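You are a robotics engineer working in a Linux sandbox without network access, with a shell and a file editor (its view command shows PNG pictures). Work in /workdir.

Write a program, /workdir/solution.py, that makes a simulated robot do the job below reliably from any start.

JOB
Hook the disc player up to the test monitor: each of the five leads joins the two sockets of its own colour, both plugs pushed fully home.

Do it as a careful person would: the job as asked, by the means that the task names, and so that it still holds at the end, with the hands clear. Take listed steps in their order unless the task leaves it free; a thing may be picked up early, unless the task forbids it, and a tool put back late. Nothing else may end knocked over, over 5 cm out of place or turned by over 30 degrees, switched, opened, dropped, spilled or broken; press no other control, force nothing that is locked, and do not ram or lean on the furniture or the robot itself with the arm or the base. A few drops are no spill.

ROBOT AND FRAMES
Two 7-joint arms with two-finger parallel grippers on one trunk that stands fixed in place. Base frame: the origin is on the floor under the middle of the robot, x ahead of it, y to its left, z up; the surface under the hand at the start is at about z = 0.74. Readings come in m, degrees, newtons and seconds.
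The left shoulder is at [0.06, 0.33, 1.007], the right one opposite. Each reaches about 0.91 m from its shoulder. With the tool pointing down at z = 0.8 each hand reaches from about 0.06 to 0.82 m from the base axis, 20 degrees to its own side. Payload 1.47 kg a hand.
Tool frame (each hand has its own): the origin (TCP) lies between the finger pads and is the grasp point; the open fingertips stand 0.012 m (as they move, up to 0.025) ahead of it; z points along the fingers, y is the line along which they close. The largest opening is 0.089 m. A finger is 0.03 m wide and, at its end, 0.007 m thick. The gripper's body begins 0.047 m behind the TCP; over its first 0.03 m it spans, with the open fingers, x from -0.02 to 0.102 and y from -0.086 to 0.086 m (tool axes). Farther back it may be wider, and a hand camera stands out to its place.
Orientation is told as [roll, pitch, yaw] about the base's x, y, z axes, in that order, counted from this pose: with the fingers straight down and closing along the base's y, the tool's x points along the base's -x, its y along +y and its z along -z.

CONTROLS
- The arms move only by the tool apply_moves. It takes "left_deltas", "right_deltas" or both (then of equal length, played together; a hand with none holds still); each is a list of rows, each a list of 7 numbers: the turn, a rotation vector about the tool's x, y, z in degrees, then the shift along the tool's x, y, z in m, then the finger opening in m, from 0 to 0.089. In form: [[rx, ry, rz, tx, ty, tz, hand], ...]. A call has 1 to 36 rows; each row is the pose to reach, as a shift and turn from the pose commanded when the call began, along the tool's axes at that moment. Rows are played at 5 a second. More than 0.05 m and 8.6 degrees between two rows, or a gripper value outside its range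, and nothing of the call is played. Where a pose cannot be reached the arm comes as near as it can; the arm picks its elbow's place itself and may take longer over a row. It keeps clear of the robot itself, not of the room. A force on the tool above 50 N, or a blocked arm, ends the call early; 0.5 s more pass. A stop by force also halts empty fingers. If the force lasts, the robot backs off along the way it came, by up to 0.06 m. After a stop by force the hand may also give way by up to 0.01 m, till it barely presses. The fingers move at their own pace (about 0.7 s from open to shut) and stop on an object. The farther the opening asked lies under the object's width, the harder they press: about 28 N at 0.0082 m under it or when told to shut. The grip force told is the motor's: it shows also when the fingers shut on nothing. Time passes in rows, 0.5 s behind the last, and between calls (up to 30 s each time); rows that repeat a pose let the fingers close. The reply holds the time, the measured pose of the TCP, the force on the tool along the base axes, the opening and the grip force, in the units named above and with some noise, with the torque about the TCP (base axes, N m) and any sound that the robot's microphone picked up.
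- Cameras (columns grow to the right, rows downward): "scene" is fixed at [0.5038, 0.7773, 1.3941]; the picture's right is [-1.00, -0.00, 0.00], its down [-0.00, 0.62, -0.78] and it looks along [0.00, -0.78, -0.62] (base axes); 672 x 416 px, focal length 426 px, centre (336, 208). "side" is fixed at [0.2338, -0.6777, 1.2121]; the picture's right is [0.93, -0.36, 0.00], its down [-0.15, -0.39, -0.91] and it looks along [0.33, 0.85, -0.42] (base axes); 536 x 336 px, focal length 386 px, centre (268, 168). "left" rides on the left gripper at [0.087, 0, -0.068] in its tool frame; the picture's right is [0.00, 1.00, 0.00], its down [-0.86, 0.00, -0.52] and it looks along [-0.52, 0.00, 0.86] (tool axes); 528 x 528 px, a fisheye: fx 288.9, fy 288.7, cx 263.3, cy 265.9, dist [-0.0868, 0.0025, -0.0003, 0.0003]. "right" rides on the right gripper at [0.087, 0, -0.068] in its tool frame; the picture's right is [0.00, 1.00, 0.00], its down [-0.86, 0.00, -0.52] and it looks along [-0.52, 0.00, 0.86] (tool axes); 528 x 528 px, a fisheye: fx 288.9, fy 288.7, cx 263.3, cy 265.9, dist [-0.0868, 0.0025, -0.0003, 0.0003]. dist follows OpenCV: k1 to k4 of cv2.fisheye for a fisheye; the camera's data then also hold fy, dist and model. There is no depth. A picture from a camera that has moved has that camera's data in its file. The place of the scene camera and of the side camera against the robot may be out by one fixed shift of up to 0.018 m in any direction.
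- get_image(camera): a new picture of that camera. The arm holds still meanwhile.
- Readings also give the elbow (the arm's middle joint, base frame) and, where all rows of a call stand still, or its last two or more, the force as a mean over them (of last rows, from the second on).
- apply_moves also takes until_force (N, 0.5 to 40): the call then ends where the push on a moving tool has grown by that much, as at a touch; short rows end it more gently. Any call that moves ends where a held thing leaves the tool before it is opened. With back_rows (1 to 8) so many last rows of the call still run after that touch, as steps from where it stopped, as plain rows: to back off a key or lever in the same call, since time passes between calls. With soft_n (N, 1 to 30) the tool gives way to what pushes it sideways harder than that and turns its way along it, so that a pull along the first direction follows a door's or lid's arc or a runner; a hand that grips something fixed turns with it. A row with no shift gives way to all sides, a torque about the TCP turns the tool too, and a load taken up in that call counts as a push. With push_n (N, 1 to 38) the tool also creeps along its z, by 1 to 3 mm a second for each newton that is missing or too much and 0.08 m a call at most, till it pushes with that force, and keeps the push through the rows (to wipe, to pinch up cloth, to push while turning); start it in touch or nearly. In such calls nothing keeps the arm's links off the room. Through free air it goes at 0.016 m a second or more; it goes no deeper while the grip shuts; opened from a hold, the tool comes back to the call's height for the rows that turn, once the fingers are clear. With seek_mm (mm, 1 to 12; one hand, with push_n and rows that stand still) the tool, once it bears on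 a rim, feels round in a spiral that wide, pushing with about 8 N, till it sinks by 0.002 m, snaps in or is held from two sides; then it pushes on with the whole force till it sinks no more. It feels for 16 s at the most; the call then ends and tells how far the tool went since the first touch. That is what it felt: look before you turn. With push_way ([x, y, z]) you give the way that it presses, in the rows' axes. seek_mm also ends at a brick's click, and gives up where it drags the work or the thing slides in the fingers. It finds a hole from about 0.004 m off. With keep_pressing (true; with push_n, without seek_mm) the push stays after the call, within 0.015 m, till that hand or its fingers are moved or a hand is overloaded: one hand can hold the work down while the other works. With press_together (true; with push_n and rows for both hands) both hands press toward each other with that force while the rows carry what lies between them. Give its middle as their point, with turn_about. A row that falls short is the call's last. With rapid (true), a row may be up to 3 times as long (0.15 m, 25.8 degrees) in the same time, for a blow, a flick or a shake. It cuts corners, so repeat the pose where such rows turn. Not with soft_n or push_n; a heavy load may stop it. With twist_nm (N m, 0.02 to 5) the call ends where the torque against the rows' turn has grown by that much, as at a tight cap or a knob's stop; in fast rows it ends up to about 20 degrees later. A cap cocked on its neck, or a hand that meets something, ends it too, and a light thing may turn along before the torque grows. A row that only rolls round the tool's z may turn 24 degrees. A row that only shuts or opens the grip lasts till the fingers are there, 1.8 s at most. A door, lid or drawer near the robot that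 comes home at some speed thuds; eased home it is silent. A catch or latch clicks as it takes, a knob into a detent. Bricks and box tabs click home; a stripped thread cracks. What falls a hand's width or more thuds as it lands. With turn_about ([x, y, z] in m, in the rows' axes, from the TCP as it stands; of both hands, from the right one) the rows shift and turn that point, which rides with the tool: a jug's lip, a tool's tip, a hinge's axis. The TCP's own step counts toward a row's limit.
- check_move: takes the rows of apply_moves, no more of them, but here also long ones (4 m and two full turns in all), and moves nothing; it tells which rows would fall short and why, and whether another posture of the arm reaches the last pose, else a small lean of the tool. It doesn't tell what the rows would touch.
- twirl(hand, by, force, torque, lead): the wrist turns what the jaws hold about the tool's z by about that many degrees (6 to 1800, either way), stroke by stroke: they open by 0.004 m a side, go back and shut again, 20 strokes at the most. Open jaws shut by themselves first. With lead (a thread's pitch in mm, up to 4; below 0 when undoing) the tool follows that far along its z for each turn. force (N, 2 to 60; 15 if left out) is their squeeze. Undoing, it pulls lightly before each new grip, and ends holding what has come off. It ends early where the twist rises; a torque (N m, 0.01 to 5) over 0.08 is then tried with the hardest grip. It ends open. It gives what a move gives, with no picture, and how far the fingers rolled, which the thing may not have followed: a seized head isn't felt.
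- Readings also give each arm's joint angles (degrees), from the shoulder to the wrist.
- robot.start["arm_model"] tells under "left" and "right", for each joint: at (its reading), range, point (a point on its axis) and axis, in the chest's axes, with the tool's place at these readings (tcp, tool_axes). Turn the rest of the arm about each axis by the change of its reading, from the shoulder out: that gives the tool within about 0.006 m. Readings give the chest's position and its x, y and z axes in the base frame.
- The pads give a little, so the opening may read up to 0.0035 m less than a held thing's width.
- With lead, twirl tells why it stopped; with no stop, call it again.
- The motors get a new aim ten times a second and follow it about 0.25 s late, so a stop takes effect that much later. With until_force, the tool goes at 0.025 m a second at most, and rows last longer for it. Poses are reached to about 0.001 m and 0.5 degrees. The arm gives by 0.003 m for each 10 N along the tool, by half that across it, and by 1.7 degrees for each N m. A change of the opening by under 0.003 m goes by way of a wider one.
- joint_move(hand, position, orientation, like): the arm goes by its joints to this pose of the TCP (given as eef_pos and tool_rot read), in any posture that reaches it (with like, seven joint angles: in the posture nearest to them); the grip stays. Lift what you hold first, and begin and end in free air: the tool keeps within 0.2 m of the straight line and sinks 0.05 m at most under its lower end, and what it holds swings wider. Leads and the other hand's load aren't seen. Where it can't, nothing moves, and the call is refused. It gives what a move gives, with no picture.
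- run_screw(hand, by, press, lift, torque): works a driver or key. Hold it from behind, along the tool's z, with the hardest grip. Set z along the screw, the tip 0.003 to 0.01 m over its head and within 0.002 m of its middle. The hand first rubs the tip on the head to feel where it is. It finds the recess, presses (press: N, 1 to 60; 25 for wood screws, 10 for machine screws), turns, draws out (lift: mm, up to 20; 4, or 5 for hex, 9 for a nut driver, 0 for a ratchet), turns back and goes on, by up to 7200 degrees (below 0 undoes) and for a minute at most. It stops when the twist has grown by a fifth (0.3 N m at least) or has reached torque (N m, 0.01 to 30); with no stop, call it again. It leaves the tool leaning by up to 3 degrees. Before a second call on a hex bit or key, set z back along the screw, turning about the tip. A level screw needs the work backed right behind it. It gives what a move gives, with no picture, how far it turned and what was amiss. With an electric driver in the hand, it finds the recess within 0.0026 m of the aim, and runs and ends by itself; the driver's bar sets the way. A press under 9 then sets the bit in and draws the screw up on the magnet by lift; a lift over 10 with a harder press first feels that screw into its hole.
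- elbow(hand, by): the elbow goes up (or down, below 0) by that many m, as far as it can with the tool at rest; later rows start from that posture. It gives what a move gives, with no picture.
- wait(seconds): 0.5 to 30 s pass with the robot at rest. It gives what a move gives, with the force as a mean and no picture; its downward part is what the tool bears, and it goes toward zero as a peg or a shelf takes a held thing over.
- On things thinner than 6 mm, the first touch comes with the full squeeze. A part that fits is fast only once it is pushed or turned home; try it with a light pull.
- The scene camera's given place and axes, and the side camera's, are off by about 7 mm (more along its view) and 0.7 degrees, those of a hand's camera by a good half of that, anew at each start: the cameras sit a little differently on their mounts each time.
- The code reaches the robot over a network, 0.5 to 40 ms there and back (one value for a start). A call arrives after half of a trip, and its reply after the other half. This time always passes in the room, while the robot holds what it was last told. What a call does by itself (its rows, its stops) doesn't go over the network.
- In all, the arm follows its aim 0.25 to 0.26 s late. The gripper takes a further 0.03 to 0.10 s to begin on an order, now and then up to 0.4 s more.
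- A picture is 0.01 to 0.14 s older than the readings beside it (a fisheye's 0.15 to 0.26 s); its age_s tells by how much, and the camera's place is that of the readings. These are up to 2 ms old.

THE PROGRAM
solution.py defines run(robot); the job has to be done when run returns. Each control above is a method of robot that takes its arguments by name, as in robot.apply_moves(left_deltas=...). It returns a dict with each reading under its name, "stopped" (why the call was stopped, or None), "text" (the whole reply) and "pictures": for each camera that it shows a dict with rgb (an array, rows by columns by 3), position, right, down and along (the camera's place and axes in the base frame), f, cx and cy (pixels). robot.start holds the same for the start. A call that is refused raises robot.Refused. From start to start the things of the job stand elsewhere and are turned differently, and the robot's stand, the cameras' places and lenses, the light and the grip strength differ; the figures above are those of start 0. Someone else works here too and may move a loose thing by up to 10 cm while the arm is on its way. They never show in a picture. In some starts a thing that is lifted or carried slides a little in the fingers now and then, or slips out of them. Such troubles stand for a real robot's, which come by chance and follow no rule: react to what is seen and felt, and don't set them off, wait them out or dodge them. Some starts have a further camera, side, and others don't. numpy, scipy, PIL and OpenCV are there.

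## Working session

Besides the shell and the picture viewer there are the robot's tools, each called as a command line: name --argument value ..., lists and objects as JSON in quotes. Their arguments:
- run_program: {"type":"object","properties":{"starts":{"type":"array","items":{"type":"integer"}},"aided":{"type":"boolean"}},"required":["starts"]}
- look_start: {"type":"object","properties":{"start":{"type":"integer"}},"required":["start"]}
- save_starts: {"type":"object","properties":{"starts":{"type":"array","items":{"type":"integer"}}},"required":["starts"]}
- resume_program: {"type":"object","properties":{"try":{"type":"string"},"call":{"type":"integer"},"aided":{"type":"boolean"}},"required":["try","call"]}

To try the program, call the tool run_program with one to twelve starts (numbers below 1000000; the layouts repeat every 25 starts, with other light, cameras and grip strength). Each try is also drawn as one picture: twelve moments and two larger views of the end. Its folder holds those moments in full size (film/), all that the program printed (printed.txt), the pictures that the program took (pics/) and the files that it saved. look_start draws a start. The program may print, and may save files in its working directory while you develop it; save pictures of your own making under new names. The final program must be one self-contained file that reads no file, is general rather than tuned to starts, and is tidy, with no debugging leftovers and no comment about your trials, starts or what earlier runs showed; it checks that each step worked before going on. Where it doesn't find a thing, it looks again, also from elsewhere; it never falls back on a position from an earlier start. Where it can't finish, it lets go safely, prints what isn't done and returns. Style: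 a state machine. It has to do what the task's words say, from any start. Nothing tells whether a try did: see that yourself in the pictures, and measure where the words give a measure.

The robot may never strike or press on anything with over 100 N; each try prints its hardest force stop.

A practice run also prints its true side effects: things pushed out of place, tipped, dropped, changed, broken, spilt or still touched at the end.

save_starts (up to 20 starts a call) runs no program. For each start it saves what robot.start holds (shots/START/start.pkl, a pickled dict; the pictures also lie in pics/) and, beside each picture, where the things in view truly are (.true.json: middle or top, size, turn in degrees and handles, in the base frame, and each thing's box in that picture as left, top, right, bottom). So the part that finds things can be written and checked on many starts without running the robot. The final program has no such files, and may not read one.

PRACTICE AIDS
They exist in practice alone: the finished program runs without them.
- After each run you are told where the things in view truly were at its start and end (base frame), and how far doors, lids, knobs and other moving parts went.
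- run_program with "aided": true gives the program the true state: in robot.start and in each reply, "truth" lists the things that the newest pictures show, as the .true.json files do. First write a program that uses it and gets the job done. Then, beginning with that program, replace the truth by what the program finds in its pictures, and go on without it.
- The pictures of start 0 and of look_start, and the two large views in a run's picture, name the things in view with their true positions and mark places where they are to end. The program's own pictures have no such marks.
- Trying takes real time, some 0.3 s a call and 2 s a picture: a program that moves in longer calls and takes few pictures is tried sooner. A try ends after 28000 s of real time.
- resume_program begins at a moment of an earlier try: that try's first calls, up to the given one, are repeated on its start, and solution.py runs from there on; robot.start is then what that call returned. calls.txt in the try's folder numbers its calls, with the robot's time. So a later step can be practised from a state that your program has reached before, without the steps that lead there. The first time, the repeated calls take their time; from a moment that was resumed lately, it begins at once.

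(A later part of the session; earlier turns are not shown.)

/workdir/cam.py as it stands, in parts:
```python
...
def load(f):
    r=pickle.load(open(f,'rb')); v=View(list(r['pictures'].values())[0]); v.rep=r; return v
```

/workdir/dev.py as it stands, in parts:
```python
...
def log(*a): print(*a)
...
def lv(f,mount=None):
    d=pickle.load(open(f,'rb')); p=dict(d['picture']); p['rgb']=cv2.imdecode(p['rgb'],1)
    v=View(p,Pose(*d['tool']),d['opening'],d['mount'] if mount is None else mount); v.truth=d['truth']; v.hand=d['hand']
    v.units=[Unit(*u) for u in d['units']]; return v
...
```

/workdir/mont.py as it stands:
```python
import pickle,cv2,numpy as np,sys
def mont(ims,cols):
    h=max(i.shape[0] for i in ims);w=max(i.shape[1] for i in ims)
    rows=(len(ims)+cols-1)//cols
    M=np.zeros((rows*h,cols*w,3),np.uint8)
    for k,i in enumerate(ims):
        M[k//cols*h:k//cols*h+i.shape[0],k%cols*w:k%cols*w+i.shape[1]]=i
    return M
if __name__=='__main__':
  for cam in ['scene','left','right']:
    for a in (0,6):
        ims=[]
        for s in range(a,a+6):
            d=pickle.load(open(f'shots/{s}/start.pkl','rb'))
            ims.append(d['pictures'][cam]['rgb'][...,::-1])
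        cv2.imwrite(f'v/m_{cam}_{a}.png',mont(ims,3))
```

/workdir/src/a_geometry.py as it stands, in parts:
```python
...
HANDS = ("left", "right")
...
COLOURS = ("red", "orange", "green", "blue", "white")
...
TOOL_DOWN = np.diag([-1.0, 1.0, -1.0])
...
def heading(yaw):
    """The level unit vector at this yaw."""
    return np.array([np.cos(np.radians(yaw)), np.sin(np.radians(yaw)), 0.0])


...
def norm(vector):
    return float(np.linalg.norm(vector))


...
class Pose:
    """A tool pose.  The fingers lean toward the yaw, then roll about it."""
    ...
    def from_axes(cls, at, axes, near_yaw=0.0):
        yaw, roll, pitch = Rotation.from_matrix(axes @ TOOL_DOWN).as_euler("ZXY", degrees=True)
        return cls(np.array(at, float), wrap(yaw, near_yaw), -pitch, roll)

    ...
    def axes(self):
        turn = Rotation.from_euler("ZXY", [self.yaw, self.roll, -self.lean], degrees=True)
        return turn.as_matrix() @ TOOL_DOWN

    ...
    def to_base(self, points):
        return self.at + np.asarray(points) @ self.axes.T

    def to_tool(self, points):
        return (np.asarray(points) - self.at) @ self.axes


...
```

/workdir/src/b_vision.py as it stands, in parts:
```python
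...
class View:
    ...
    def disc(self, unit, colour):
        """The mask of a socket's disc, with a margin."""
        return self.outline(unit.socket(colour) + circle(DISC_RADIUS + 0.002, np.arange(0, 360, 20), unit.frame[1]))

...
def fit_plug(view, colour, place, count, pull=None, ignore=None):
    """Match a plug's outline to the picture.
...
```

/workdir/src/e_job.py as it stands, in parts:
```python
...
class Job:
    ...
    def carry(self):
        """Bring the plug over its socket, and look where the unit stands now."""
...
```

```bash
cd /workdir && grep -n "#20[1-9] \|#21[0-9] " runs/012_start3/log.txt | cut -c1-420; grep -l "limit\|out of reach" runs/0*/log.txt; grep -c "limit" runs/012*/log.txt runs/009*/log.txt; python3 - <<'E'
import pickle,glob
s=pickle.load(open(sorted(glob.glob('shots/*/start.pkl'))[0],'rb'))
print(s.keys())
for h in ('left','right'):
    m=s['arm_model'][h]; print(h,m if len(str(m))<1800 else str(m)[:1800])
E
```

```text
320:   #201 t=367.5 apply  l n9 [0.4119, 0.2845, 0.9418] [-0.1, 0.0, 0.1] F[-0.61, -0.22, 0.02] w0.0888 r n9 [0.414, -0.0552, 0.938] [0.0, -0.1, -0.2] F[-0.09, 0.28, -0.1] w0.0891 
321:   #202 VIEW 66 left real 801
322:   #203 VIEW 67 right real 803
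326:   #204 t=377.4 apply  l n15 [0.545, 0.4167, 0.8313] [0.1, -0.2, 83.9] F[0.28, 0.2, -0.04] w0.0242 
327:   #205 VIEW 68 left real 816
330:   #206 t=379.1 apply  l n2 [0.543, 0.4123, 0.8075] [0.3, 0.2, 83.4] F[-0.6, 0.0, 0.2] w0.0242 
331:   #207 t=380.7 apply {'until_force': 6} l n5 [0.5433, 0.4115, 0.7865] [0.3, 0.2, 83.4] F[0.2, 0.1, 0.0] w0.0242 
332:   #208 t=382.0 apply {'until_force': 6} l n4 [0.5442, 0.4124, 0.7718] [0.3, 0.2, 83.4] F[-0.4, 0.1, -0.4] w0.0242 
333:   #209 t=383.4 apply  l n4 [0.5434, 0.4115, 0.7668] [0.2, 0.2, 83.4] F[0.02, 0.14, -0.22] w0.0242 
334:   #210 t=384.9 apply  l n3 [0.5434, 0.4115, 0.7668] [0.2, 0.2, 82.9] F[-0.01, -0.16, 0.07] w0.0130 
336:   #211 t=391.1 apply {'until_force': 5} l n20 [0.5845, 0.3317, 0.8503] [1.2, -0.3, 4.4] F[0.5, -0.2, -0.9] w0.0130 ['left hand out of reach, approached as far as the arm can: row 15 (row 15: joint 1, 3, 7 at its end (1 is at the shoulder); short by 0.004 m and 7.0 degrees)']
337:   #212 VIEW 69 left real 846
340:   #213 t=392.2 apply  l n4 [0.5993, 0.3331, 0.8413] [1.9, -0.3, 4.0] F[-0.4, 0.5, -0.3] w0.0130 ['left hand out of reach, approached as far as the arm can: row 2 (row 2: joint 1, 3, 7 at its end (1 is at the shoulder); short by 0.017 m and 3.0 degrees)']
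341:   #214 t=393.6 apply {'until_force': 8} l n14 [0.6094, 0.3338, 0.8312] [2.5, -0.4, 3.7] F[0.1, -0.2, -0.4] w0.0130 ['left hand out of reach, approached as far as the arm can: row 4 (row 4: joint 1, 3, 7 at its end (1 is at the shoulder); short by 0.006 m and 2.0 degrees)']
342:   #215 t=397.2 apply  l n15 [0.6486, 0.3223, 0.7934] [2.5, -0.4, 3.7] F[-0.7, 0.7, 0.0] w0.0130 
343:   #216 t=398.1 apply  l n2 [0.6529, 0.3223, 0.7916] [2.5, -0.5, 3.7] F[-1.2, 0.6, -1.0] w0.0130 
345:   #217 t=400.6 apply {'until_force': 7} l n18 [0.6583, 0.3221, 0.7908] [2.6, -0.2, 3.9] F[-2.0, 0.1, 1.1] w0.0130 ["stopped in row 9 (left hand): the force on the tool changed by as much as was asked; the commanded pose now lies on the row's line, as far along as the tool got"]
347:   #218 t=402.5 apply {'until_force': 10} l n13 [0.6593, 0.3224, 0.7916] [2.6, -0.4, 3.9] F[0.0, 1.6, 0.1] w0.0130 ["stopped in row 7 (left hand): the force on the tool changed by as much as was asked; the commanded pose now lies on the row's line, as far along as the tool got"]
349:   #219 t=425.7 apply {'push_n': 7, 'push_way': [-0.9929771201858356, -0.11829615782280384, 0.0015677473671001903], 'seek_mm': 5} l n3 [0.6693, 0.326, 0.7934] [2.1, 0.7, 3.8] F[-4.72, -1.73, -2.3] w0.0130 ['left hand out of reach, approached as far as the arm can: row 3 (row 3: joint 1, 3, 7 at its end (1 is at the shoulder); short by 0.0 m and 0.0 degrees)', 'the left tool went since the first touch: [0.0074, 0.
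runs/009_start25/log.txt
runs/009_start30/log.txt
runs/009_start36/log.txt
runs/012_start3/log.txt
runs/012_start36/log.txt
runs/012_start18/log.txt:0
runs/012_start21/log.txt:0
runs/012_start24/log.txt:0
runs/012_start3/log.txt:0
runs/012_start36/log.txt:0
runs/012_start39/log.txt:0
runs/009_start25/log.txt:0
runs/009_start27/log.txt:0
runs/009_start30/log.txt:0
runs/009_start36/log.txt:0
runs/009_start39/log.txt:0
runs/009_start42/log.txt:0
dict_keys(['stopped', 'text', 'time', 'left_eef_pos', 'left_tool_rot', 'left_force', 'left_moment', 'left_width', 'left_gripper_force', 'left_joint angles', 'left_elbow', 'right_eef_pos', 'right_tool_rot', 'right_force', 'right_moment', 'right_width', 'right_gripper_force', 'right_joint angles', 'right_elbow', 'chest position', 'chest axes', 'pictures', 'arm_model'])
left {'at': [85.28, -32.89, -49.38, 118.72, -24.49, 84.6, -136.63], 'range': [[-175.0, 175.0], [-116.0, 118.0], [-175.0, 175.0], [-3.0, 181.0], [-175.0, 175.0], [-95.0, 178.0], [-175.0, 175.0]], 'point': [[0.06, 0.33, 0.0], [0.06, 0.33, 0.0], [0.0469, 0.4885, 0.246], [0.089, 0.4632, 0.2646], [0.3639, 0.2481, 0.3028], [0.3639, 0.2481, 0.3028], [0.4192, 0.1959, 0.2058]], 'axis': [[0.0, 0.0, -1.0], [0.9966, 0.0823, 0.0], [0.0447, -0.5411, -0.8398], [0.5963, 0.6888, -0.4121], [-0.7243, 0.6831, 0.0936], [0.6861, 0.7275, 0.0006], [-0.0008, 0.0, 1.0]], 'slides': [False, False, False, False, False, False, False], 'tcp': [0.4194, 0.196, 0.056], 'tool_axes': [[-1.0, -0.0008, -0.0008], [-0.0008, 1.0, 0.0], [0.0008, 0.0, -1.0]]}
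right {'at': [58.45, -21.49, -19.78, 114.21, -7.14, 86.14, -139.6], 'range': [[-175.0, 175.0], [-116.0, 118.0], [-175.0, 175.0], [-3.0, 181.0], [-175.0, 175.0], [-95.0, 178.0], [-175.0, 175.0]], 'point': [[0.06, -0.33, 0.0], [0.06, -0.33, 0.0], [0.0038, -0.4215, 0.2726], [0.043, -0.3916, 0.2907], [0.3134, -0.174, 0.3444], [0.3134, -0.174, 0.3444], [0.3712, -0.1247, 0.2474]], 'axis': [[0.0, 0.0, 1.0], [-0.8522, 0.5233, 0.0], [-0.1917, -0.3121, 0.9305], [-0.6371, 0.7608, 0.124], [0.7595, 0.647, -0.0672], [-0.6485, 0.7613, -0.0001], [0.0001, 0.0, -1.0]], 'slides': [False, False, False, False, False, False, False], 'tcp': [0.3712, -0.1247, 0.0977], 'tool_axes': [[-1.0, -0.0004, -0.0001], [-0.0004, 1.0, 0.0], [0.0001, 0.0, -1.0]]}
```

```bash
cd /workdir && grep -H "out of reach" runs/009*/log.txt runs/012_start36/log.txt runs/008*/log.txt| sed 's/runs.//; s/.log.txt: *//; s/F\[.*approached as far as the arm can//' | cut -c1-250 | head -20; head -c 1500 runs/012_start3/calls.txt; ls runs/012_start3 | grep -v "^v"; ls runs/012_start3/pics | head -5; cat runs/012_start3/pics/$(ls runs/012_start3/pics | grep json | head -1)
```

```text
009_start25#294 t=457.4 apply  l n10 [0.5565, 0.312, 0.9644] [0.3, 0.1, 2.5] : row 6 (row 6: joint 1, 3, 7 at its end (1 is at the shoulder); short by 0.021 m and 2.0 degrees)']
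009_start25#317 t=490.2 apply  l n9 [0.549, 0.315, 0.9702] [0.7, -0.3, 2.5] : row 1 (row 1: joint 1, 3, 7 at its end (1 is at the shoulder); short by 0.021 m and 1.0 degrees)']
009_start25#347 t=536.7 apply  l n15 [0.5584, 0.3948, 0.9798] [0.3, -0.2, 13.1] : row 3 (row 3: joint 1, 7 at its end (1 is at the shoulder); short by 0.034 m and 7.0 degrees)']
009_start25#374 t=577.1 apply  l n15 [0.5496, 0.3824, 0.9834] [0.6, -0.1, 10.6] : row 1 (row 1: joint 1, 7 at its end (1 is at the shoulder); short by 0.02 m and 4.0 degrees)']
009_start25#388 t=595.2 apply  l n16 [0.5428, 0.375, 0.9873] [0.8, -0.4, 9.4] : row 1 (row 1: joint 1, 7 at its end (1 is at the shoulder); short by 0.017 m and 4.0 degrees)']
009_start25#417 t=638.4 apply  l n16 [0.5363, 0.3646, 0.9905] [1.2, -0.7, 7.9] : row 1 (row 1: joint 1, 7 at its end (1 is at the shoulder); short by 0.009 m and 3.0 degrees)']
009_start30#322 t=489.6 apply  l n10 [0.6614, 0.2944, 0.8566] [0.8, -0.1, 2.4] : row 5 (row 5: joint 3, 7 at its end (1 is at the shoulder); short by 0.003 m and 2.0 degrees)']
009_start30#325 t=494.5 apply  l n9 [0.6357, 0.3106, 0.8808] [1.5, -0.2, 2.4] : row 2 (row 2: joint 1, 3, 7 at its end (1 is at the shoulder); short by 0.04 m and 2.0 degrees)']
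009_start36#316 t=481.4 apply  l n10 [0.658, 0.319, 0.8557] [0.0, -0.1, -0.2] : row 6 (row 6: the arm is stretched; short by 0.004 m and 0.0 degrees)']
012_start36#278 t=499.3 apply  l n9 [0.6799, 0.354, 0.8576] [0.0, -0.1, -0.1] : row 6 (row 6: the arm is stretched; short by 0.006 m and 0.0 degrees)']
1 2.2 s apply_moves
2 2.2 s get_image
3 3.5 s get_image
4 5.3 s apply_moves
5 5.4 s get_image
6 5.5 s get_image
7 7.3 s apply_moves
8 7.3 s get_image
9 7.4 s get_image
10 9.2 s apply_moves
11 9.2 s get_image
12 9.3 s get_image
13 11.7 s apply_moves
14 11.7 s get_image
15 11.8 s get_image
16 14.0 s apply_moves
17 14.0 s get_image
18 14.1 s get_image
19 19.3 s apply_moves
20 19.3 s get_image
21 19.5 s get_image
22 25.7 s apply_moves
23 25.8 s get_image
24 27.1 s apply_moves
25 28.7 s apply_moves
26 30.0 s apply_moves
27 31.4 s apply_moves
28 32.9 s apply_moves
29 41.0 s apply_moves
30 41.0 s get_image
31 42.5 s apply_moves
32 44.0 s apply_moves
33 44.8 s apply_moves
34 45.5 s apply_moves
35 50.1 s apply_moves
36 51.5 s apply_moves
37 52.8 s apply_moves
38 54.0 s apply_moves
39 54.7 s apply_moves
40 56.5 s apply_moves
41 58.2 s apply_moves
42 58.3 s get_image
43 61.2 s apply_moves
44 61.2 s get_image
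45 61.4 s get_image
46 65.2 s apply_moves
47 65.2 s get_image
48 65.3 s get_image
49 69.8 s apply_moves
50 69.8 s get_image
51 69.9 s get_image
52 76.8 s apply_moves
53 76.8 s get_image
54 78.1 s apply_moves
55 79.7 s apply_moves
56 81.0 s apply_moves
57 82.4 s apply_moves
58 83.9 s apply_moves
59 97.1 s apply_moves
60 97.2 s get_image
61 98.5 s apply_moves
62 100.2 s apply_moves
63 101.2 s apply_moves
64 101.9 s apply_moves
65 106.1 s apply_moves
66 107.6 s apply_moves
67 109.2 s apply_moves
68 110.3 s apply_moves
69 111.0 s apply_moves
70 112.8 s apply_moves
71 114.6 s apply_movescalls.txt
film
film.png
log.txt
pics
printed.txt
solution.py
000_left.json
000_left.png
000_right.json
000_right.png
000_scene.json
{"position": [0.3164, 0.2278, 1.1541], "right": [-0.0022, 1.0, 0.0004], "down": [0.8549, 0.0016, 0.5189], "along": [0.5189, 0.0015, -0.8549], "f": 288.9, "cx": 263.3, "cy": 265.9, "fy": 288.7, "dist": [-0.0868, 0.0025, -0.0003, 0.0003], "model": "fisheye", "age_s": 0.188}
```

```bash
cd /workdir && cat > t20.py <<'E'
from dev import *
s=pickle.load(open(sorted(glob.glob('shots/*/start.pkl'))[0],'rb'))
def fk(h,q):
    m=s['arm_model'][h]; R=np.eye(3); t=np.zeros(3); el=None
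    for i in range(7):
        r=Rotation.from_rotvec(np.array(m['axis'][i])*np.radians(q[i]-m['at'][i])).as_matrix(); p=np.array(m['point'][i])
        if i==3: el=R@p+t
        t=t+R@(p-r@p); R=R@r
    return R@np.array(m['tcp'])+t+[0,0,1.007],R@np.array(m['tool_axes']).T,el+[0,0,1.007]
def ik(h,pose,q0,j2):
    def e(q):
        p,R,el=fk(h,q); return np.r_[(p-pose.at)*100,Rotation.from_matrix(R.T@pose.axes).as_rotvec()*10,(el[2]-j2)*100]
    r=least_squares(e,q0); return r.x,r.cost,fk(h,r.x)[2]
if __name__=='__main__':
  for name,pose in (('look',Pose(np.array([0.53,0.36,1.0]))),('look3',Pose(np.array([0.42,0.28,0.94]))),('sock',Pose(np.array([0.66,0.33,0.79]),-8)),('sock2',Pose(np.array([0.68,0.12,0.79]),0)),('take',Pose(np.array([0.5,0.35,0.77]),90)),('take180',Pose(np.array([0.5,0.2,0.77]),180))):
    q=np.array(s['arm_model']['left']['at']); q[6]+=pose.yaw
    print(name)
    for z in (1.10,1.14,1.18,1.22,1.25,1.28,1.30,1.31):
        x,c,el=ik('left',pose,q,z)
        if c<1e-3: print('  ',z,x.round(0),el.round(2)); q=x
E
python3 t20.py; grep -h "elbow" runs/012_start3/printed.txt | head
```

```text
look
   1.1 [ 110.  -76.  -64.  106.  -68.  110. -136.] [0.2  0.58 1.1 ]
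   1.14 [ 106.  -67.  -69.  107.  -61.  102. -140.] [0.18 0.57 1.14]
   1.18 [ 102.  -57.  -73.  108.  -53.   93. -144.] [0.16 0.55 1.18]
   1.22 [  98.  -46.  -77.  109.  -44.   85. -150.] [0.14 0.52 1.22]
   1.25 [  94.  -36.  -80.  110.  -36.   79. -156.] [0.12 0.49 1.25]
   1.28 [  90.  -23.  -83.  111.  -23.   73. -165.] [0.11 0.44 1.28]
   1.3 [  76.   -4.  -77.  112.   -5.   69. -180.] [0.11 0.35 1.3 ]
look3
   1.1 [ 100.  -76.  -63.  134.  -61.   98. -121.] [0.15 0.6  1.1 ]
   1.14 [  95.  -68.  -64.  135.  -56.   91. -125.] [0.13 0.59 1.14]
   1.18 [  90.  -58.  -64.  136.  -51.   83. -129.] [0.11 0.57 1.18]
   1.22 [  83.  -48.  -63.  137.  -43.   75. -136.] [0.08 0.54 1.22]
   1.25 [  76.  -40.  -59.  138.  -36.   69. -142.] [0.06 0.5  1.25]
   1.28 [  61.  -29.  -49.  139.  -24.   63. -152.] [0.04 0.45 1.28]
   1.3 [  25.  -20.  -16.  140.   -6.   59. -167.] [0.02 0.36 1.3 ]
sock
   1.1 [ 131.  -69. -106.   90.  -68.   75. -153.] [0.28 0.51 1.1 ]
   1.14 [ 135.  -58. -118.   92.  -55.   65. -157.] [0.28 0.48 1.14]
   1.18 [ 146.  -47. -136.   93.  -38.   56. -166.] [0.28 0.44 1.18]
sock2
   1.1 [ 163.  -67. -118.   73.  -58.   73. -135.] [0.34 0.37 1.1 ]
   1.14 [ 173.  -55. -140.   75.  -36.   62. -143.] [0.33 0.33 1.14]
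take
   1.1 [101. -70. -96. 128. -78.  73. -44.] [0.16 0.59 1.1 ]
   1.14 [ 102.  -61. -100.  129.  -72.   65.  -46.] [0.17 0.57 1.14]
   1.18 [ 105.  -51. -105.  130.  -65.   56.  -49.] [0.17 0.55 1.18]
   1.22 [ 110.  -40. -112.  131.  -54.   46.  -55.] [0.17 0.5  1.22]
   1.25 [ 119.  -29. -123.  133.  -41.   38.  -63.] [0.18 0.45 1.25]
take180
   1.1 [123. -70. -97. 125. -77.  73.  64.] [0.25 0.54 1.1 ]
   1.14 [ 124.  -61. -102.  125.  -71.   65.   62.] [0.25 0.52 1.14]
   1.18 [ 127.  -51. -108.  126.  -63.   56.   59.] [0.24 0.49 1.18]
   1.22 [ 134.  -39. -116.  127.  -52.   46.   52.] [0.23 0.44 1.22]
   1.25 [ 146.  -28. -130.  129.  -36.   38.   42.] [0.22 0.39 1.25]
```

```bash
cd /workdir && for s in 39 36 18 21; do python3 lg.py 012_start$s | tail -1 | sed 's/.*CHECK seat/CHECK seat/' | cut -c1-330; done; grep -n "seated\|CHECK\|RESEAT" runs/012_start39/log.txt | sed -n 11,40p | cut -c1-80 | tr '\n' ';'; python3 lg.py 012_start39 | cut -c1-250
```

```text
CHECK seat 0.31/0.96 seat 0.42/0.96 seat -0.61/0.96 seat -0.77/0.96 seat 1.99/0.95 seat 0.21/0.96 seat -0.89/0.96 seat -0.05/0.96 seat -1.82/0.91 seat 0.23/0.96
CHECK seat 0.3/0.97 seat -0.49/0.97 seat -0.28/0.97 seat -0.56/0.96 seat -0.19/0.97 seat 0.48/0.96 seat -2.14/0.92 seat -0.54/0.96 seat 0.09/0.96 seat 0.14/0.96
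CHECK seat -0.67/0.96 seat -0.86/0.97 seat 0.43/0.96 seat -0.25/0.97 seat 0.09/0.97 seat -0.13/0.96 seat -1.66/0.95 seat -0.78/0.97 seat -1.17/0.96 seat 0.7/0.97
CHECK seat 0.94/0.96 seat 0.13/0.96 seat -0.08/0.96 seat -0.34/0.96 seat 0.46/0.96 seat -0.26/0.97 seat 0.28/0.97 seat -1.09/0.96 seat 0.42/0.96 seat -0.63/0.96
650:STATE CHECK;653:seated green [0.5  0.04 0.76] 0.96;655:seated red [ 0.01 -0.02  0.51] 0.96;657:seated orange [-0.55  0.   -0.46] 0.96;659:seated white [-0.36 -0.02 -0.15] 0.96;661:seated blue [2.02 0.1  0.29] 0.96;664:seated green [ 0.08  0.3  -0.03] 0.96;666:seated red [-0.98 -0.15 -0.58] 0.96;668:seated orange [-0.21 -0.15 -0.25] 0.96;670:seated white [-1.93  0.73  0.05] 0.9;672:seated blue [-0.36 -0.34 -0.87] 0.96;674:STATE RESEAT;685:seated blue [ 0.13 -0.13  0.11] 0.96;688:STATE CHECK;691:seated green [-0.06  0.06  0.78] 0.96;693:seated red [0.28 0.05 0.58] 0.96;695:seated orange [-0.68  0.06 -0.39] 0.95;697:seated white [-0.53  0.07 -0.16] 0.96;699:seated blue [1.86 0.29 0.49] 0.95;702:seated green [ 0.42  0.14 -0.17] 0.96;704:seated red [-1.06 -0.15 -0.68] 0.96;706:seated orange [-0.02 -0.11 -0.26] 0.96;708:seated white [-1.85  0.76  0.13] 0.89;710:seated blue [ 0.35 -0.48 -1.16] 0.95;712:STATE RESEAT;723:seated blue [ 0.16 -0.02 -0.22] 0.96;726:STATE CHECK;729:seated green [0.4  0.09 0.82] 0.96;731:seated red [ 0.29 -0.    0.65] 0.96;733:seated orange [-0.76 -0.04 -0.37] 0.96;
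#19 v13 blue r 0.644 -0.014 0.744 -82 0.000 0.000 CABLE TO 0.531 0.068 -82 LAY_DOWN
#34 v16 blue r 0.579 -0.013 0.746 -48 0.000 0.000 (25,(046),()) v18 d0 d0 <NOTE sought [ 0.3672 -0.1665  3.1995] #52 v18> d0 <BACK OUT insert+12 #53 v18> LAY_DOWN
#59 v20 orange l 0.569 0.388 0.746 90 0.000 -0.000 (25,(012),()) v22 d7 seat -0.47/0.96
#83 v25 green r 0.639 -0.232 0.746 -78 0.000 0.000 (25,(012),()) v27 d3 d4 seat -1.03/0.96
#108 v30 blue r 0.574 -0.052 0.746 -54 0.000 0.000 (25,(046),()) v32 d6 seat -1.04/0.96
#132 v35 orange r 0.586 -0.134 0.746 -90 0.000 0.000 (25,(012),()) v37 d-1 d9 seat -0.46/0.96
#157 v40 white r 0.493 -0.256 0.746 -84 0.000 10 (25,(012),()) v42 d7 seat -1.47/0.95
#181 v45 white l 0.525 0.344 0.746 78 0.000 -0.000 (25,(012),()) v47 d7 seat -0.61/0.97
#205 v50 red r 0.551 -0.232 0.746 -78 0.000 0.000 (25,(012),()) v52 d-2 d-1 !STOP(#223) <NOTE sought [ 6.451  -0.8963 -0.0929] #223 v52> d6 seat -0.92/0.97
#231 v55 green l 0.541 0.272 0.746 66 0.000 -0.000 (21,(012),()) v57 d-1 d7 <NOTE no snap [-2.33 -0.28 -0.52] #254 v57> <BACK OUT insert+12 #254 v57> LAY_DOWN
#260 v59 blue l 0.587 0.346 0.746 78 0.000 -0.000 (25,(012),()) v61 d5 seat -0.22/0.97
#284 v64 green l 0.561 0.272 0.746 18 0.000 -0.000 (25,(012),()) v66 d1 d1 <NOTE sought [ 3.6684 -0.5253  4.8519] #302 v66> d10 <NOTE no snap [-2.33  0.41 -0.54] #309 v66> <BACK OUT insert+12 #309 v66> LAY_DOWN
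#315 v68 green l 0.561 0.269 0.746 12 0.000 -0.000 (25,(012),()) <unit moved [0.6888 0.2484 0.7716] [0.7057 0.2559 0.7716] #325 v70> v71 d1 d1 <NOTE sought [ 1.2904 -3.2993  4.6863] #335 v71> d1 <BACK OUT insert+12 #336 v71> LAY_DOWN
#342 v73 green l 0.515 0.254 0.744 42 0.000 0.000 CABLE TO 0.539 0.255 97 LAY_DOWN
#356 v76 green l 0.534 0.301 0.746 90 0.000 -0.000 (25,(012),()) v78 d5 seat -0.34/0.97
#380 v81 red l 0.440 0.271 0.746 84 0.000 -0.000 (25,(012),()) v83 d6 seat -0.85/0.97 CHECK seat 0.5/0.96 seat 0.01/0.96 seat -0.55/0.96 seat -0.36/0.96 seat 2.02/0.96 seat 0.08/0.96 seat -0.98/0.96 seat -0.21/0.96 seat -1.93/0.9 seat -0.36/0.96 RESE
```

```bash
cd /workdir && cat t10.py t11.py; python3 - <<'E'
import pickle
d=pickle.load(open('runs/012_start39/v057.pkl','rb'))
for t in d['truth'][:40]:
    if 'green' in t['name'] or 'player' in t['name'] and 'socket' not in t['name']: print(t)
E
```

```text
from dev import *
import re
ims=[]
for a in sys.argv[1:]:
    s,ns=a.split(':'); d=sorted(glob.glob('runs/*_start'+s))[-1]
    for n in map(int,ns.split(',')):
        v=lv(f'{d}/v{n:03d}.pkl')
        x0,y0=int(v.centre[0])-45,int(v.centre[1])-50
        im=cv2.resize(v.rgb[y0:y0+170,x0:x0+90,::-1],None,fx=3,fy=3,interpolation=cv2.INTER_CUBIC)
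        im=np.clip(255*(im/255)**0.7*1.1,0,255).astype(np.uint8)
        pl=[t for t in v.truth if 'plug' in t['name']] if v.truth else []
        if pl:
            t=min(pl,key=lambda t:norm(np.array(t['centre'])-v.tool.at)); q=v.tool.to_tool(t['centre'])*1000
            print(s,n,t['name'],q.round(1),t.get('tilt'),t.get('yaw'),t.get('foot_top_z'),v.tool.angles.round(0))
            cv2.putText(im,str(q.round(1)),(5,495),0,0.6,(0,255,255),1)
        cv2.putText(im,f'{s}:{n}{v.hand[0]}',(5,20),0,0.6,(0,255,255),1); ims.append(im)
cv2.imwrite('v/a.png',mont(ims,7))
from dev import *
import re
for d in sorted(glob.glob('runs/'+sys.argv[1]+'*')):
    if not d[-1].isdigit(): continue
    L=open(d+'/log.txt').read().split('\n'); print(d,[l for l in L if l.startswith('units')])
    for i,l in enumerate(L):
        if 'VIEW' in l: n=int(l.split()[2])
        if l.startswith('STEP'): col=l.split()[1]
        if l.startswith('refined'):
            at=np.array(re.search(r'\[(.*?)\]',l).group(1).split(),float); v0=lv(f'{d}/v{n:03d}.pkl')
        if l.startswith('STATE CARRY') and 'w0.01' in L[i-1] and not L[i-2].startswith('BACK'):
            m=re.findall(r'\[(.*?)\]',L[i-1]); p=np.array(eval(m[0])); r=Rotation.from_euler('xyz',eval(m[1]),degrees=True).as_matrix()@TOOL_DOWN
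            g=Pose.from_axes(p,r); mid=g.to_tool(at)*[1,0,1]; w=L[i-1].split('w')[-1][:6]
        if l.startswith('STATE INSERT'):
            v=lv(f'{d}/v{n:03d}.pkl'); pl=[t for t in v.truth if t['name']==col+' plug']
            res=[]
            for k in L[i+1:]:
                if k.startswith('STATE'): break
                if k.startswith('pushed'): res.append(np.array(k.split('[')[1].strip('] ').split(),float).round(1).tolist())
            if not pl: print(n,'no truth'); continue
            t=min(pl,key=lambda t:norm(np.array(t['centre'])-v.tool.at))
            t0=min([t for t in v0.truth if t['name']==col+' plug'],key=lambda t:norm(np.array(t['centre'])-at))
            e=(np.array(t['centre'])-v.tool.to_base(mid))*1000
            print('%3d'%n,v.hand[0],col[:3],'w',w,'roll %3.0f'%v.tool.roll,'err',e.round(1),'tilt',t['tilt'],'| pick err',((np.array(t0['centre'])-at)*1000).round(1),t0['tilt'],res[0] if len(res)==1 else ('MISS',[r[0] for r in res]))
{'name': 'green phono lead', 'centre': [0.589, 0.137, 0.771], 'corners': [[0.587, 0.292, 0.822], [0.62, 0.008, 0.773], [0.644, 0.004, 0.773], [0.614, 0.304, 0.835]], 'top_z': 0.835}
{'name': 'green plug', 'centre': [0.638, 0.305, 0.842], 'size': [0.013, 0.013, 0.055], 'yaw': -69.0, 'tilt': 105, 'foot_top_z': [0.826, 0.858]}
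{'name': 'green plug', 'centre': [0.669, 0.003, 0.772], 'size': [0.013, 0.013, 0.055], 'yaw': 108.0, 'tilt': 89, 'foot_top_z': [0.765, 0.779]}
{'name': 'disc player', 'centre': [0.765, 0.246, 0.769], 'size': [0.25, 0.17, 0.059], 'yaw': -88.0, 'tilt': 0, 'foot_top_z': [0.74, 0.799]}
```

```bash
cd /workdir && python3 t10.py 39:18,32,57,66,71,78,83
```

```text
39 18 blue plug [-4.9  0.3 16.1] 100 60.0 [0.836, 0.861] [-3. -1.  0.]
39 32 blue plug [-6.6 -0.6 23.6] 91 102.0 [0.835, 0.849] [-3.  0.  0.]
39 57 green plug [-7.2  0.1 19.5] 105 -69.0 [0.826, 0.858] [ 2.  0. -0.]
39 66 green plug [-5.2 -0.2 14.5] 105 -25.0 [0.832, 0.86] [-0.  0.  0.]
39 71 green plug [-2.8 -0.3 14.9] 106 -59.0 [0.86, 0.891] [-6. -0. -0.]
39 78 green plug [-9.2  0.4 20.1] 91 -98.0 [0.835, 0.853] [-6. -0.  0.]
39 83 red plug [-7.5  0.2 19.9] 90 122.0 [0.836, 0.849] [-6.  0.  0.]
```

View /workdir/v/a.png

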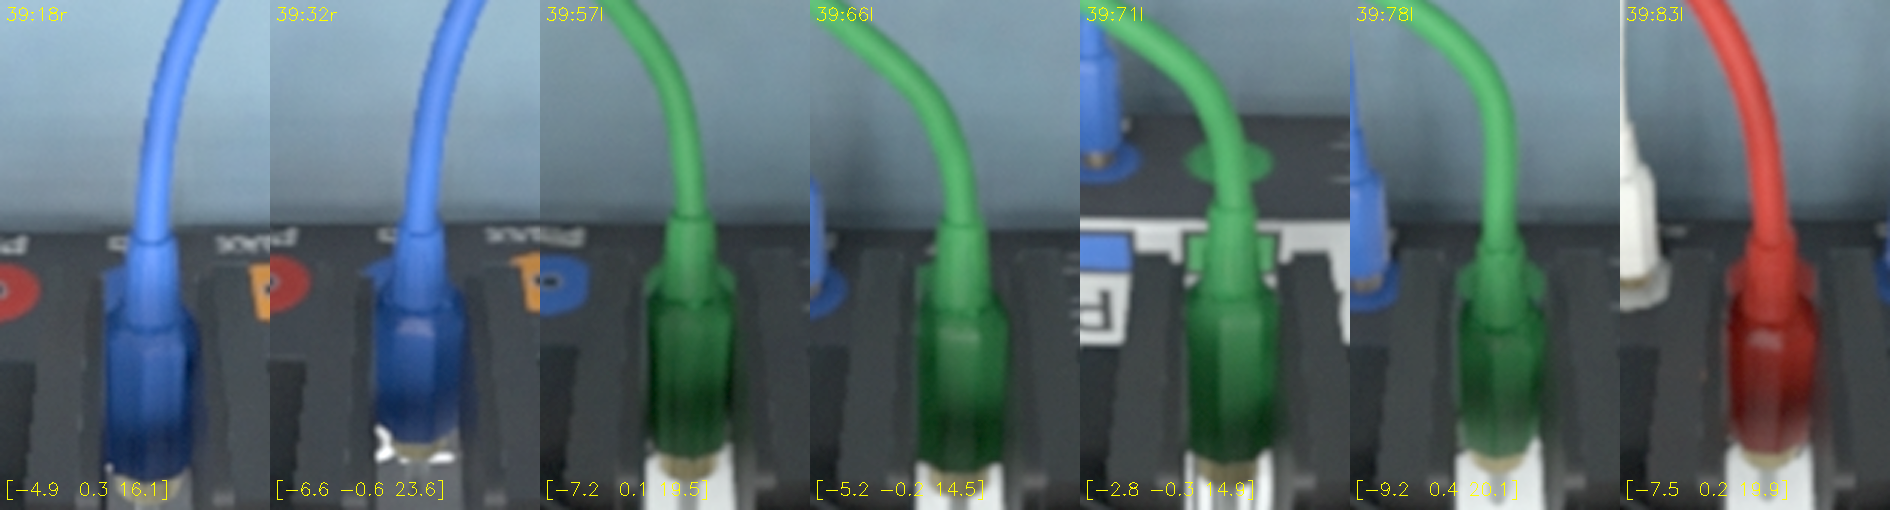

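```bash
cd /workdir && cat > t21.py <<'E'
# collects carry views with truth -> v/carry.pkl
from dev import *
import re
out=[]
for d in sorted(glob.glob('runs/0*')):
    if d[5:8] not in sys.argv[1:]: continue
    L=open(d+'/log.txt').read().split('\n')
    for i,l in enumerate(L):
        if 'VIEW' in l: n=int(l.split()[2])
        if l.startswith('STEP'): col=l.split()[1]
        if l.startswith('refined'): at=np.array(re.search(r'\[(.*?)\]',l).group(1).split(),float)
        if l.startswith('STATE CARRY') and 'w0.01' in L[i-1] and not L[i-2].startswith('BACK'):
            m=re.findall(r'\[(.*?)\]',L[i-1]); p=np.array(eval(m[0])); r=Rotation.from_euler('xyz',eval(m[1]),degrees=True).as_matrix()@TOOL_DOWN
            g=Pose.from_axes(p,r); mid=g.to_tool(at)*[1,0,1]; ax=heading(g.yaw)@g.axes
        if l.startswith('STATE INSERT'):
            v=lv(f'{d}/v{n:03d}.pkl')
            if not v.truth: continue
            pl=[t for t in v.truth if t['name']==col+' plug']; res=[]
            for k in L[i+1:]:
                if k.startswith('STATE'): break
                if k.startswith('pushed'): res.append(round(float(k.split('[')[1].split()[0])))
                if 'snap' in k and 'heard' in k: res.append('S')
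            if not pl: continue
            t=min(pl,key=lambda t:norm(np.array(t['centre'])-v.tool.at))
            out.append((f'{d}/v{n:03d}.pkl',col,mid,ax,t,res))
pickle.dump(out,open('v/carry.pkl','wb')); print(len(out))
E
python3 t21.py 008 009 012
cat > t22.py <<'E'
from dev import *
from multiprocessing import Pool
def one(r):
    f,col,mid,ax,t,res=r; v=lv(f); u=v.units[HANDS.index(v.hand)]
    def place(x):
        a=Rotation.from_rotvec([0,np.radians(2*x[2]),0]).apply(ax)
        return v.tool.to_base(mid+np.array([x[0],x[3],x[1]])*0.001),v.tool.axes@a
    ign=v.disc(u,col)
    x,s=fit_plug(v,col,place,4,np.array([0.0005,0.0005,0.0001,0.001]),ign)
    at,a=place(x); e=(np.array(t['centre'])-v.tool.to_base(mid))*1000; m=(at-v.tool.to_base(mid))*1000
    return f[5:],col,e[0],e[2],t['tilt']-90,m[0],m[2],-np.degrees(np.arcsin(a[2])),s,res
R=Pool(4).map(one,pickle.load(open('v/carry.pkl','rb')))
for r in R:
    if abs(r[4])>3 or abs(r[7])>5 or abs(r[3])>2.5: print('%s %s true %.1f %.1f %d fit %.1f %.1f %.1f s %.2f'%r[:9],r[9])
A=np.array([r[2:9] for r in R]); ok=np.abs(A[:,2])<=3
print(ok.sum(),A[ok].mean(0).round(2),A[ok].std(0).round(2))
for c in COLOURS:
    k=ok&np.array([r[1]==c for r in R]); print(c,A[k].mean(0).round(2),A[k].std(0).round(2))
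E
nproc; time python3 t22.py
```

```text
2Traceback (most recent call last):
  File "/workdir/t21.py", line 25, in <module>
    out.append((f'{d}/v{n:03d}.pkl',col,mid,ax,t,res))
                                        ^^^
NameError: name 'mid' is not defined. Did you mean: 'id'?
Traceback (most recent call last):
  File "/workdir/t22.py", line 12, in <module>
    R=Pool(4).map(one,pickle.load(open('v/carry.pkl','rb')))
                                  ~~~~^^^^^^^^^^^^^^^^^^^^
FileNotFoundError: [Errno 2] No such file or directory: 'v/carry.pkl'

real	0m1.771s
user	0m1.543s
sys	0m0.235s
```

```bash
cd /workdir && grep -n "STATE" runs/009_start25/log.txt | head -9 | tr '\n' ' '; grep -B2 -m1 "STATE CARRY" runs/009_start25/log.txt | cut -c1-200; python3 t21.py 009 012; time python3 t22.py
```

```text
1:STATE FIND_UNITS 5:STATE CALIBRATE 38:STATE PLAN 44:STATE TAKE_CABLE 52:STATE LAY_DOWN 57:STATE PLAN 63:STATE TAKE_PLUG 73:STATE CARRY 77:STATE INSERT    #41 t=52.0 apply  l n4 [0.6344, 0.4025, 0.7676] [-0.1, 0.1, 93.6] F[-0.1, -0.02, 0.06] w0.0250 
   #42 t=53.3 apply  l n3 [0.6344, 0.4025, 0.7676] [-0.1, 0.1, 93.6] F[0.15, 0.11, -0.06] w0.0132 
STATE CARRY
125
009_start25/v023.pkl blue true 2.8 -0.8 0 fit 1.4 -1.9 -19.8 s 0.80 [5, 'S']
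009_start25/v028.pkl orange true 0.7 -0.2 0 fit -2.7 1.5 -17.3 s 0.93 [6, 'S']
009_start25/v033.pkl orange true 1.0 -0.8 0 fit -1.5 0.9 -9.0 s 0.92 [6, 'S']
009_start25/v038.pkl green true 2.1 -0.5 -1 fit 1.2 -1.9 -15.6 s 0.65 [-1, -3, -3]
009_start25/v065.pkl red true 1.7 -0.5 0 fit 0.2 -0.7 -12.2 s 0.85 [5, 'S']
009_start25/v070.pkl red true 1.7 -0.8 1 fit -0.7 -0.2 -20.2 s 0.82 [5, 'S']
009_start25/v077.pkl white true 0.3 -0.7 0 fit -2.6 -10.0 -6.6 s 0.71 [0, -2, -2]
009_start25/v081.pkl white true 0.9 -0.9 1 fit -2.7 -9.8 -5.1 s 0.74 [-1, -2, -2]
009_start25/v089.pkl white true 0.3 -0.2 0 fit -3.5 -5.9 -10.9 s 0.84 [0, -1, -1]
009_start27/v020.pkl blue true 3.3 -0.4 1 fit 2.9 -3.7 -8.9 s 0.53 [-2, -3, -3]
009_start27/v024.pkl blue true 3.7 0.5 3 fit -1.4 -7.7 14.0 s 0.75 [5, 'S']
009_start27/v029.pkl orange true 2.0 -0.1 1 fit -2.5 1.8 -14.5 s 0.91 [6, 'S']
009_start27/v034.pkl orange true -0.7 -0.2 0 fit -1.6 0.7 -6.1 s 0.93 [8, 'S']
009_start27/v039.pkl green true 3.7 -0.6 0 fit 2.3 -2.5 -14.7 s 0.58 [4, -4, -5]
009_start27/v048.pkl green true 0.9 0.4 1 fit 1.1 -2.3 -7.2 s 0.69 [7, 'S']
009_start27/v063.pkl red true 3.1 -0.7 0 fit -0.9 0.4 -14.0 s 0.78 [3, -6, 3]
009_start30/v018.pkl blue true 0.8 0.3 0 fit 0.8 -2.1 -9.9 s 0.74 [0, -2, -2]
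009_start30/v022.pkl blue true 1.1 0.9 0 fit 0.7 -1.3 -10.2 s 0.82 [4, 'S']
009_start30/v027.pkl blue true 2.0 0.1 1 fit 0.6 -2.4 -7.2 s 0.83 [6, 'S']
009_start30/v032.pkl orange true 1.8 -0.4 0 fit -1.6 0.0 -13.0 s 0.92 [7, 'S']
009_start30/v037.pkl orange true -0.2 0.4 0 fit -3.0 -0.2 -23.0 s 0.89 [1, -1, -1]
009_start30/v041.pkl orange true -0.2 0.1 -1 fit -2.9 -0.1 -23.8 s 0.87 [7, 'S']
009_start30/v046.pkl green true 0.9 0.2 0 fit -5.3 -12.4 -11.7 s 0.74 [7, 'S']
009_start30/v051.pkl green true 1.9 0.6 0 fit 0.6 -1.9 -5.4 s 0.73 [5, 'S']
009_start30/v056.pkl white true -0.9 -0.1 1 fit 3.9 -2.8 -18.4 s 0.48 [8, 'S']
009_start30/v066.pkl red true 0.6 0.4 -1 fit -2.1 -0.2 -16.2 s 0.91 [6, 'S']
009_start36/v014.pkl blue true 1.0 -2.1 1 fit 0.7 -5.0 -15.2 s 0.66 [8, 'S']
009_start36/v024.pkl red true 2.0 -0.1 0 fit -0.2 -2.0 -12.5 s 0.79 [7, 'S']
009_start36/v029.pkl red true 2.6 0.3 1 fit 1.4 -1.2 -9.2 s 0.84 [7, 'S']
009_start36/v053.pkl orange true 0.8 1.4 0 fit -0.2 -1.2 -26.8 s 0.75 [8, 'S']
009_start36/v062.pkl orange true -0.0 -0.4 0 fit -3.3 0.5 -9.4 s 0.93 [8, 'S']
009_start36/v078.pkl green true 1.5 -0.6 -1 fit 0.8 -3.6 -22.0 s 0.55 [7, 'S']
009_start36/v087.pkl green true 1.0 -1.0 0 fit 0.1 -3.2 -7.2 s 0.76 [8, 'S']
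009_start39/v042.pkl orange true 1.1 -0.1 0 fit -1.8 0.9 -18.2 s 0.92 [5, 'S']
009_start39/v047.pkl orange true 2.0 0.4 0 fit -1.4 1.0 -14.9 s 0.94 [6, 'S']
009_start39/v059.pkl green true 3.0 0.2 1 fit 1.6 -1.8 -14.1 s 0.69 [-3, -4, -4]
009_start39/v066.pkl green true 2.0 0.5 0 fit 0.6 -0.8 -13.5 s 0.73 [-1, -3, -3]
009_start39/v070.pkl green true 4.1 1.5 4 fit -1.4 -7.3 -0.8 s 0.77 [-4, -4, 2]
009_start39/v077.pkl green true 2.6 -0.1 0 fit 0.9 -1.3 -10.6 s 0.72 [5, 'S']
009_start39/v082.pkl green true 2.3 -0.1 0 fit 1.3 -2.8 -17.7 s 0.74 [6, 'S']
009_start42/v015.pkl orange true 1.7 -0.1 1 fit -2.5 1.7 -13.9 s 0.94 [7, 'S']
009_start42/v020.pkl orange true 0.4 0.5 0 fit -3.5 0.8 -16.7 s 0.93 [9, 'S']
009_start42/v025.pkl blue true 3.2 0.1 -1 fit 0.4 -2.9 -14.6 s 0.77 [5, 'S']
009_start42/v030.pkl blue true 1.9 0.1 1 fit -1.0 -2.9 -7.3 s 0.80 [7, 'S']
009_start42/v035.pkl green true 2.5 0.4 1 fit 0.8 -2.1 -15.7 s 0.69 [7, 'S']
009_start42/v040.pkl green true 1.5 0.6 0 fit -3.1 0.3 -12.7 s 0.92 [8, 'S']
009_start42/v050.pkl white true 0.1 0.4 0 fit 11.3 17.3 -19.2 s 0.83 [8, 'S']
009_start42/v055.pkl red true 1.0 -0.2 1 fit -2.7 -0.4 -12.1 s 0.90 [8, 'S']
009_start42/v060.pkl red true 2.3 0.8 1 fit -2.0 0.9 -16.1 s 0.89 [7, 'S']
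012_start18/v025.pkl blue true 2.2 0.1 0 fit 1.3 -4.5 -20.7 s 0.81 [6, 'S']
012_start18/v032.pkl green true 3.7 -0.1 0 fit 1.1 -3.0 -23.3 s 0.51 [-2, 6, 'S']
012_start18/v037.pkl orange true 2.3 0.3 0 fit -0.4 0.3 -14.6 s 0.92 [-1, 7, 'S']
012_start18/v042.pkl blue true 2.5 -0.3 0 fit 1.5 -2.5 -14.2 s 0.74 [-2, -2, 6, 'S']
012_start18/v050.pkl red true 2.6 -0.3 0 fit -0.1 -0.0 -18.0 s 0.83 [-2, 6, 'S']
012_start18/v055.pkl red true 1.8 -0.7 0 fit 0.7 -2.1 -23.1 s 0.88 [6, 'S']
012_start18/v060.pkl orange true 0.5 -0.5 0 fit -1.9 1.1 -8.6 s 0.92 [7, 'S']
012_start18/v065.pkl green true 1.2 -0.2 0 fit 1.3 -3.1 -20.4 s 0.77 [6, 'S']
012_start18/v075.pkl white true 1.1 -0.2 0 fit -2.8 -9.8 -11.7 s 0.71 [6, 'S']
012_start21/v021.pkl green true 0.8 0.1 0 fit -0.3 -2.3 -6.9 s 0.80 [8, 'S']
012_start21/v026.pkl green true 1.0 -0.0 0 fit 0.5 -4.4 -10.9 s 0.75 [8, 'S']
012_start21/v031.pkl orange true -0.6 0.9 0 fit -4.1 -0.0 -15.4 s 0.90 [3, 10, 'S']
012_start21/v036.pkl blue true 0.3 0.7 0 fit -1.0 -3.8 -6.9 s 0.87 [9, 'S']
012_start21/v041.pkl blue true 2.4 0.3 0 fit -0.3 -2.4 -16.4 s 0.80 [8, 'S']
012_start21/v046.pkl orange true 0.3 0.5 1 fit -4.6 1.9 -10.6 s 0.94 [9, 'S']
012_start21/v061.pkl red true 1.3 -0.2 0 fit -3.0 -0.6 -17.2 s 0.88 [8, 'S']
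012_start21/v066.pkl red true 0.7 0.7 0 fit -2.5 -1.1 -9.3 s 0.85 [9, 'S']
012_start24/v077.pkl green true 3.0 0.5 -3 fit -0.2 -1.1 -21.6 s 0.67 [-2, 5, 'S']
012_start24/v089.pkl blue true 1.9 0.6 0 fit 2.4 -2.2 7.5 s 0.73 [6, 'S']
012_start24/v134.pkl orange true 1.5 -0.4 0 fit -2.5 0.4 -18.1 s 0.93 [6, 'S']
012_start24/v139.pkl orange true 2.0 0.3 0 fit -2.4 1.6 -17.0 s 0.94 [6, 'S']
012_start3/v015.pkl orange true 0.8 -0.1 -1 fit -1.5 1.4 5.0 s 0.95 [8, 'S']
012_start3/v024.pkl blue true 1.0 0.1 1 fit 0.2 -1.1 -6.2 s 0.81 [7, 'S']
012_start3/v033.pkl green true 1.0 -0.5 0 fit 0.5 -2.4 -11.2 s 0.71 [0, 8, 'S']
012_start3/v042.pkl white true -0.8 -0.5 0 fit -7.4 -14.3 -8.9 s 0.69 [9, 'S']
012_start3/v086.pkl red true 0.0 -0.0 0 fit -1.6 -1.5 -13.1 s 0.90 [8, 'S']
012_start36/v027.pkl orange true 0.2 0.3 0 fit -2.4 -1.6 -24.2 s 0.85 [8, 'S']
012_start36/v032.pkl red true 0.8 0.5 0 fit -1.1 -1.5 -16.9 s 0.75 [8, 'S']
012_start36/v037.pkl white true -0.0 0.3 2 fit 4.6 -2.7 -8.7 s 0.41 [9, 'S']
012_start36/v060.pkl green true 0.7 -0.4 0 fit -0.6 -3.1 -25.8 s 0.54 [8, 'S']
012_start36/v065.pkl green true 1.1 0.4 0 fit 0.8 -3.1 -8.3 s 0.73 [8, 'S']
012_start39/v018.pkl blue true -0.4 7.2 10 fit -0.1 -2.4 0.2 s 0.88 [0, 0, 0]
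012_start39/v022.pkl orange true 0.5 0.2 0 fit -2.0 0.4 -15.2 s 0.91 [7, 'S']
012_start39/v027.pkl green true 4.0 -0.4 -1 fit 1.0 -1.1 -15.0 s 0.74 [3, 4, 'S']
012_start39/v037.pkl orange true 1.3 1.0 0 fit -1.9 1.4 -15.8 s 0.92 [-1, 9, 'S']
012_start39/v052.pkl red true 1.6 0.8 0 fit -0.1 -0.6 -13.5 s 0.85 [-2, -1, 6, 'S']
012_start39/v057.pkl green true 2.0 0.4 15 fit -2.5 -8.7 14.9 s 0.78 [-1, 7]
012_start39/v061.pkl blue true 2.0 1.0 2 fit 1.3 -2.0 -13.2 s 0.82 [5, 'S']
012_start39/v066.pkl green true -0.7 4.9 15 fit -2.3 -5.9 10.0 s 0.80 [1, 1, 10]
012_start39/v071.pkl green true -1.5 5.2 16 fit -2.0 -5.7 -0.5 s 0.84 [1, 1, 1]
012_start39/v078.pkl green true 3.5 1.1 1 fit 0.4 -1.3 -19.0 s 0.76 [5, 'S']
012_start39/v083.pkl red true 2.4 0.2 0 fit 0.2 -1.2 -17.0 s 0.88 [6, 'S']
120 [  1.41   0.05   0.16  -0.82  -3.11 -10.12   0.79] [1.09 0.53 0.71 2.31 4.42 7.73 0.11]
red [  1.65  -0.02   0.33  -0.82  -0.98 -11.92   0.84] [0.81 0.51 0.71 1.25 1.4  6.47 0.04]
orange [  0.79   0.11   0.04  -2.23   0.6  -14.39   0.91] [0.87 0.5  0.45 1.   0.89 6.82 0.04]
green [  2.08  -0.02  -0.1    0.11  -3.44 -11.49   0.71] [1.01 0.46 0.76 1.7  2.89 7.65 0.08]
blue [ 1.93  0.1   0.43  0.65 -3.18 -7.48  0.78] [0.86 0.64 0.88 1.05 1.74 7.9  0.07]
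white [ 0.46  0.07  0.17 -1.99 -8.47 -4.96  0.7 ] [0.78 0.53 0.48 3.73 6.21 5.56 0.09]
real	0m52.892s
user	1m39.212s
sys	0m2.876s
```

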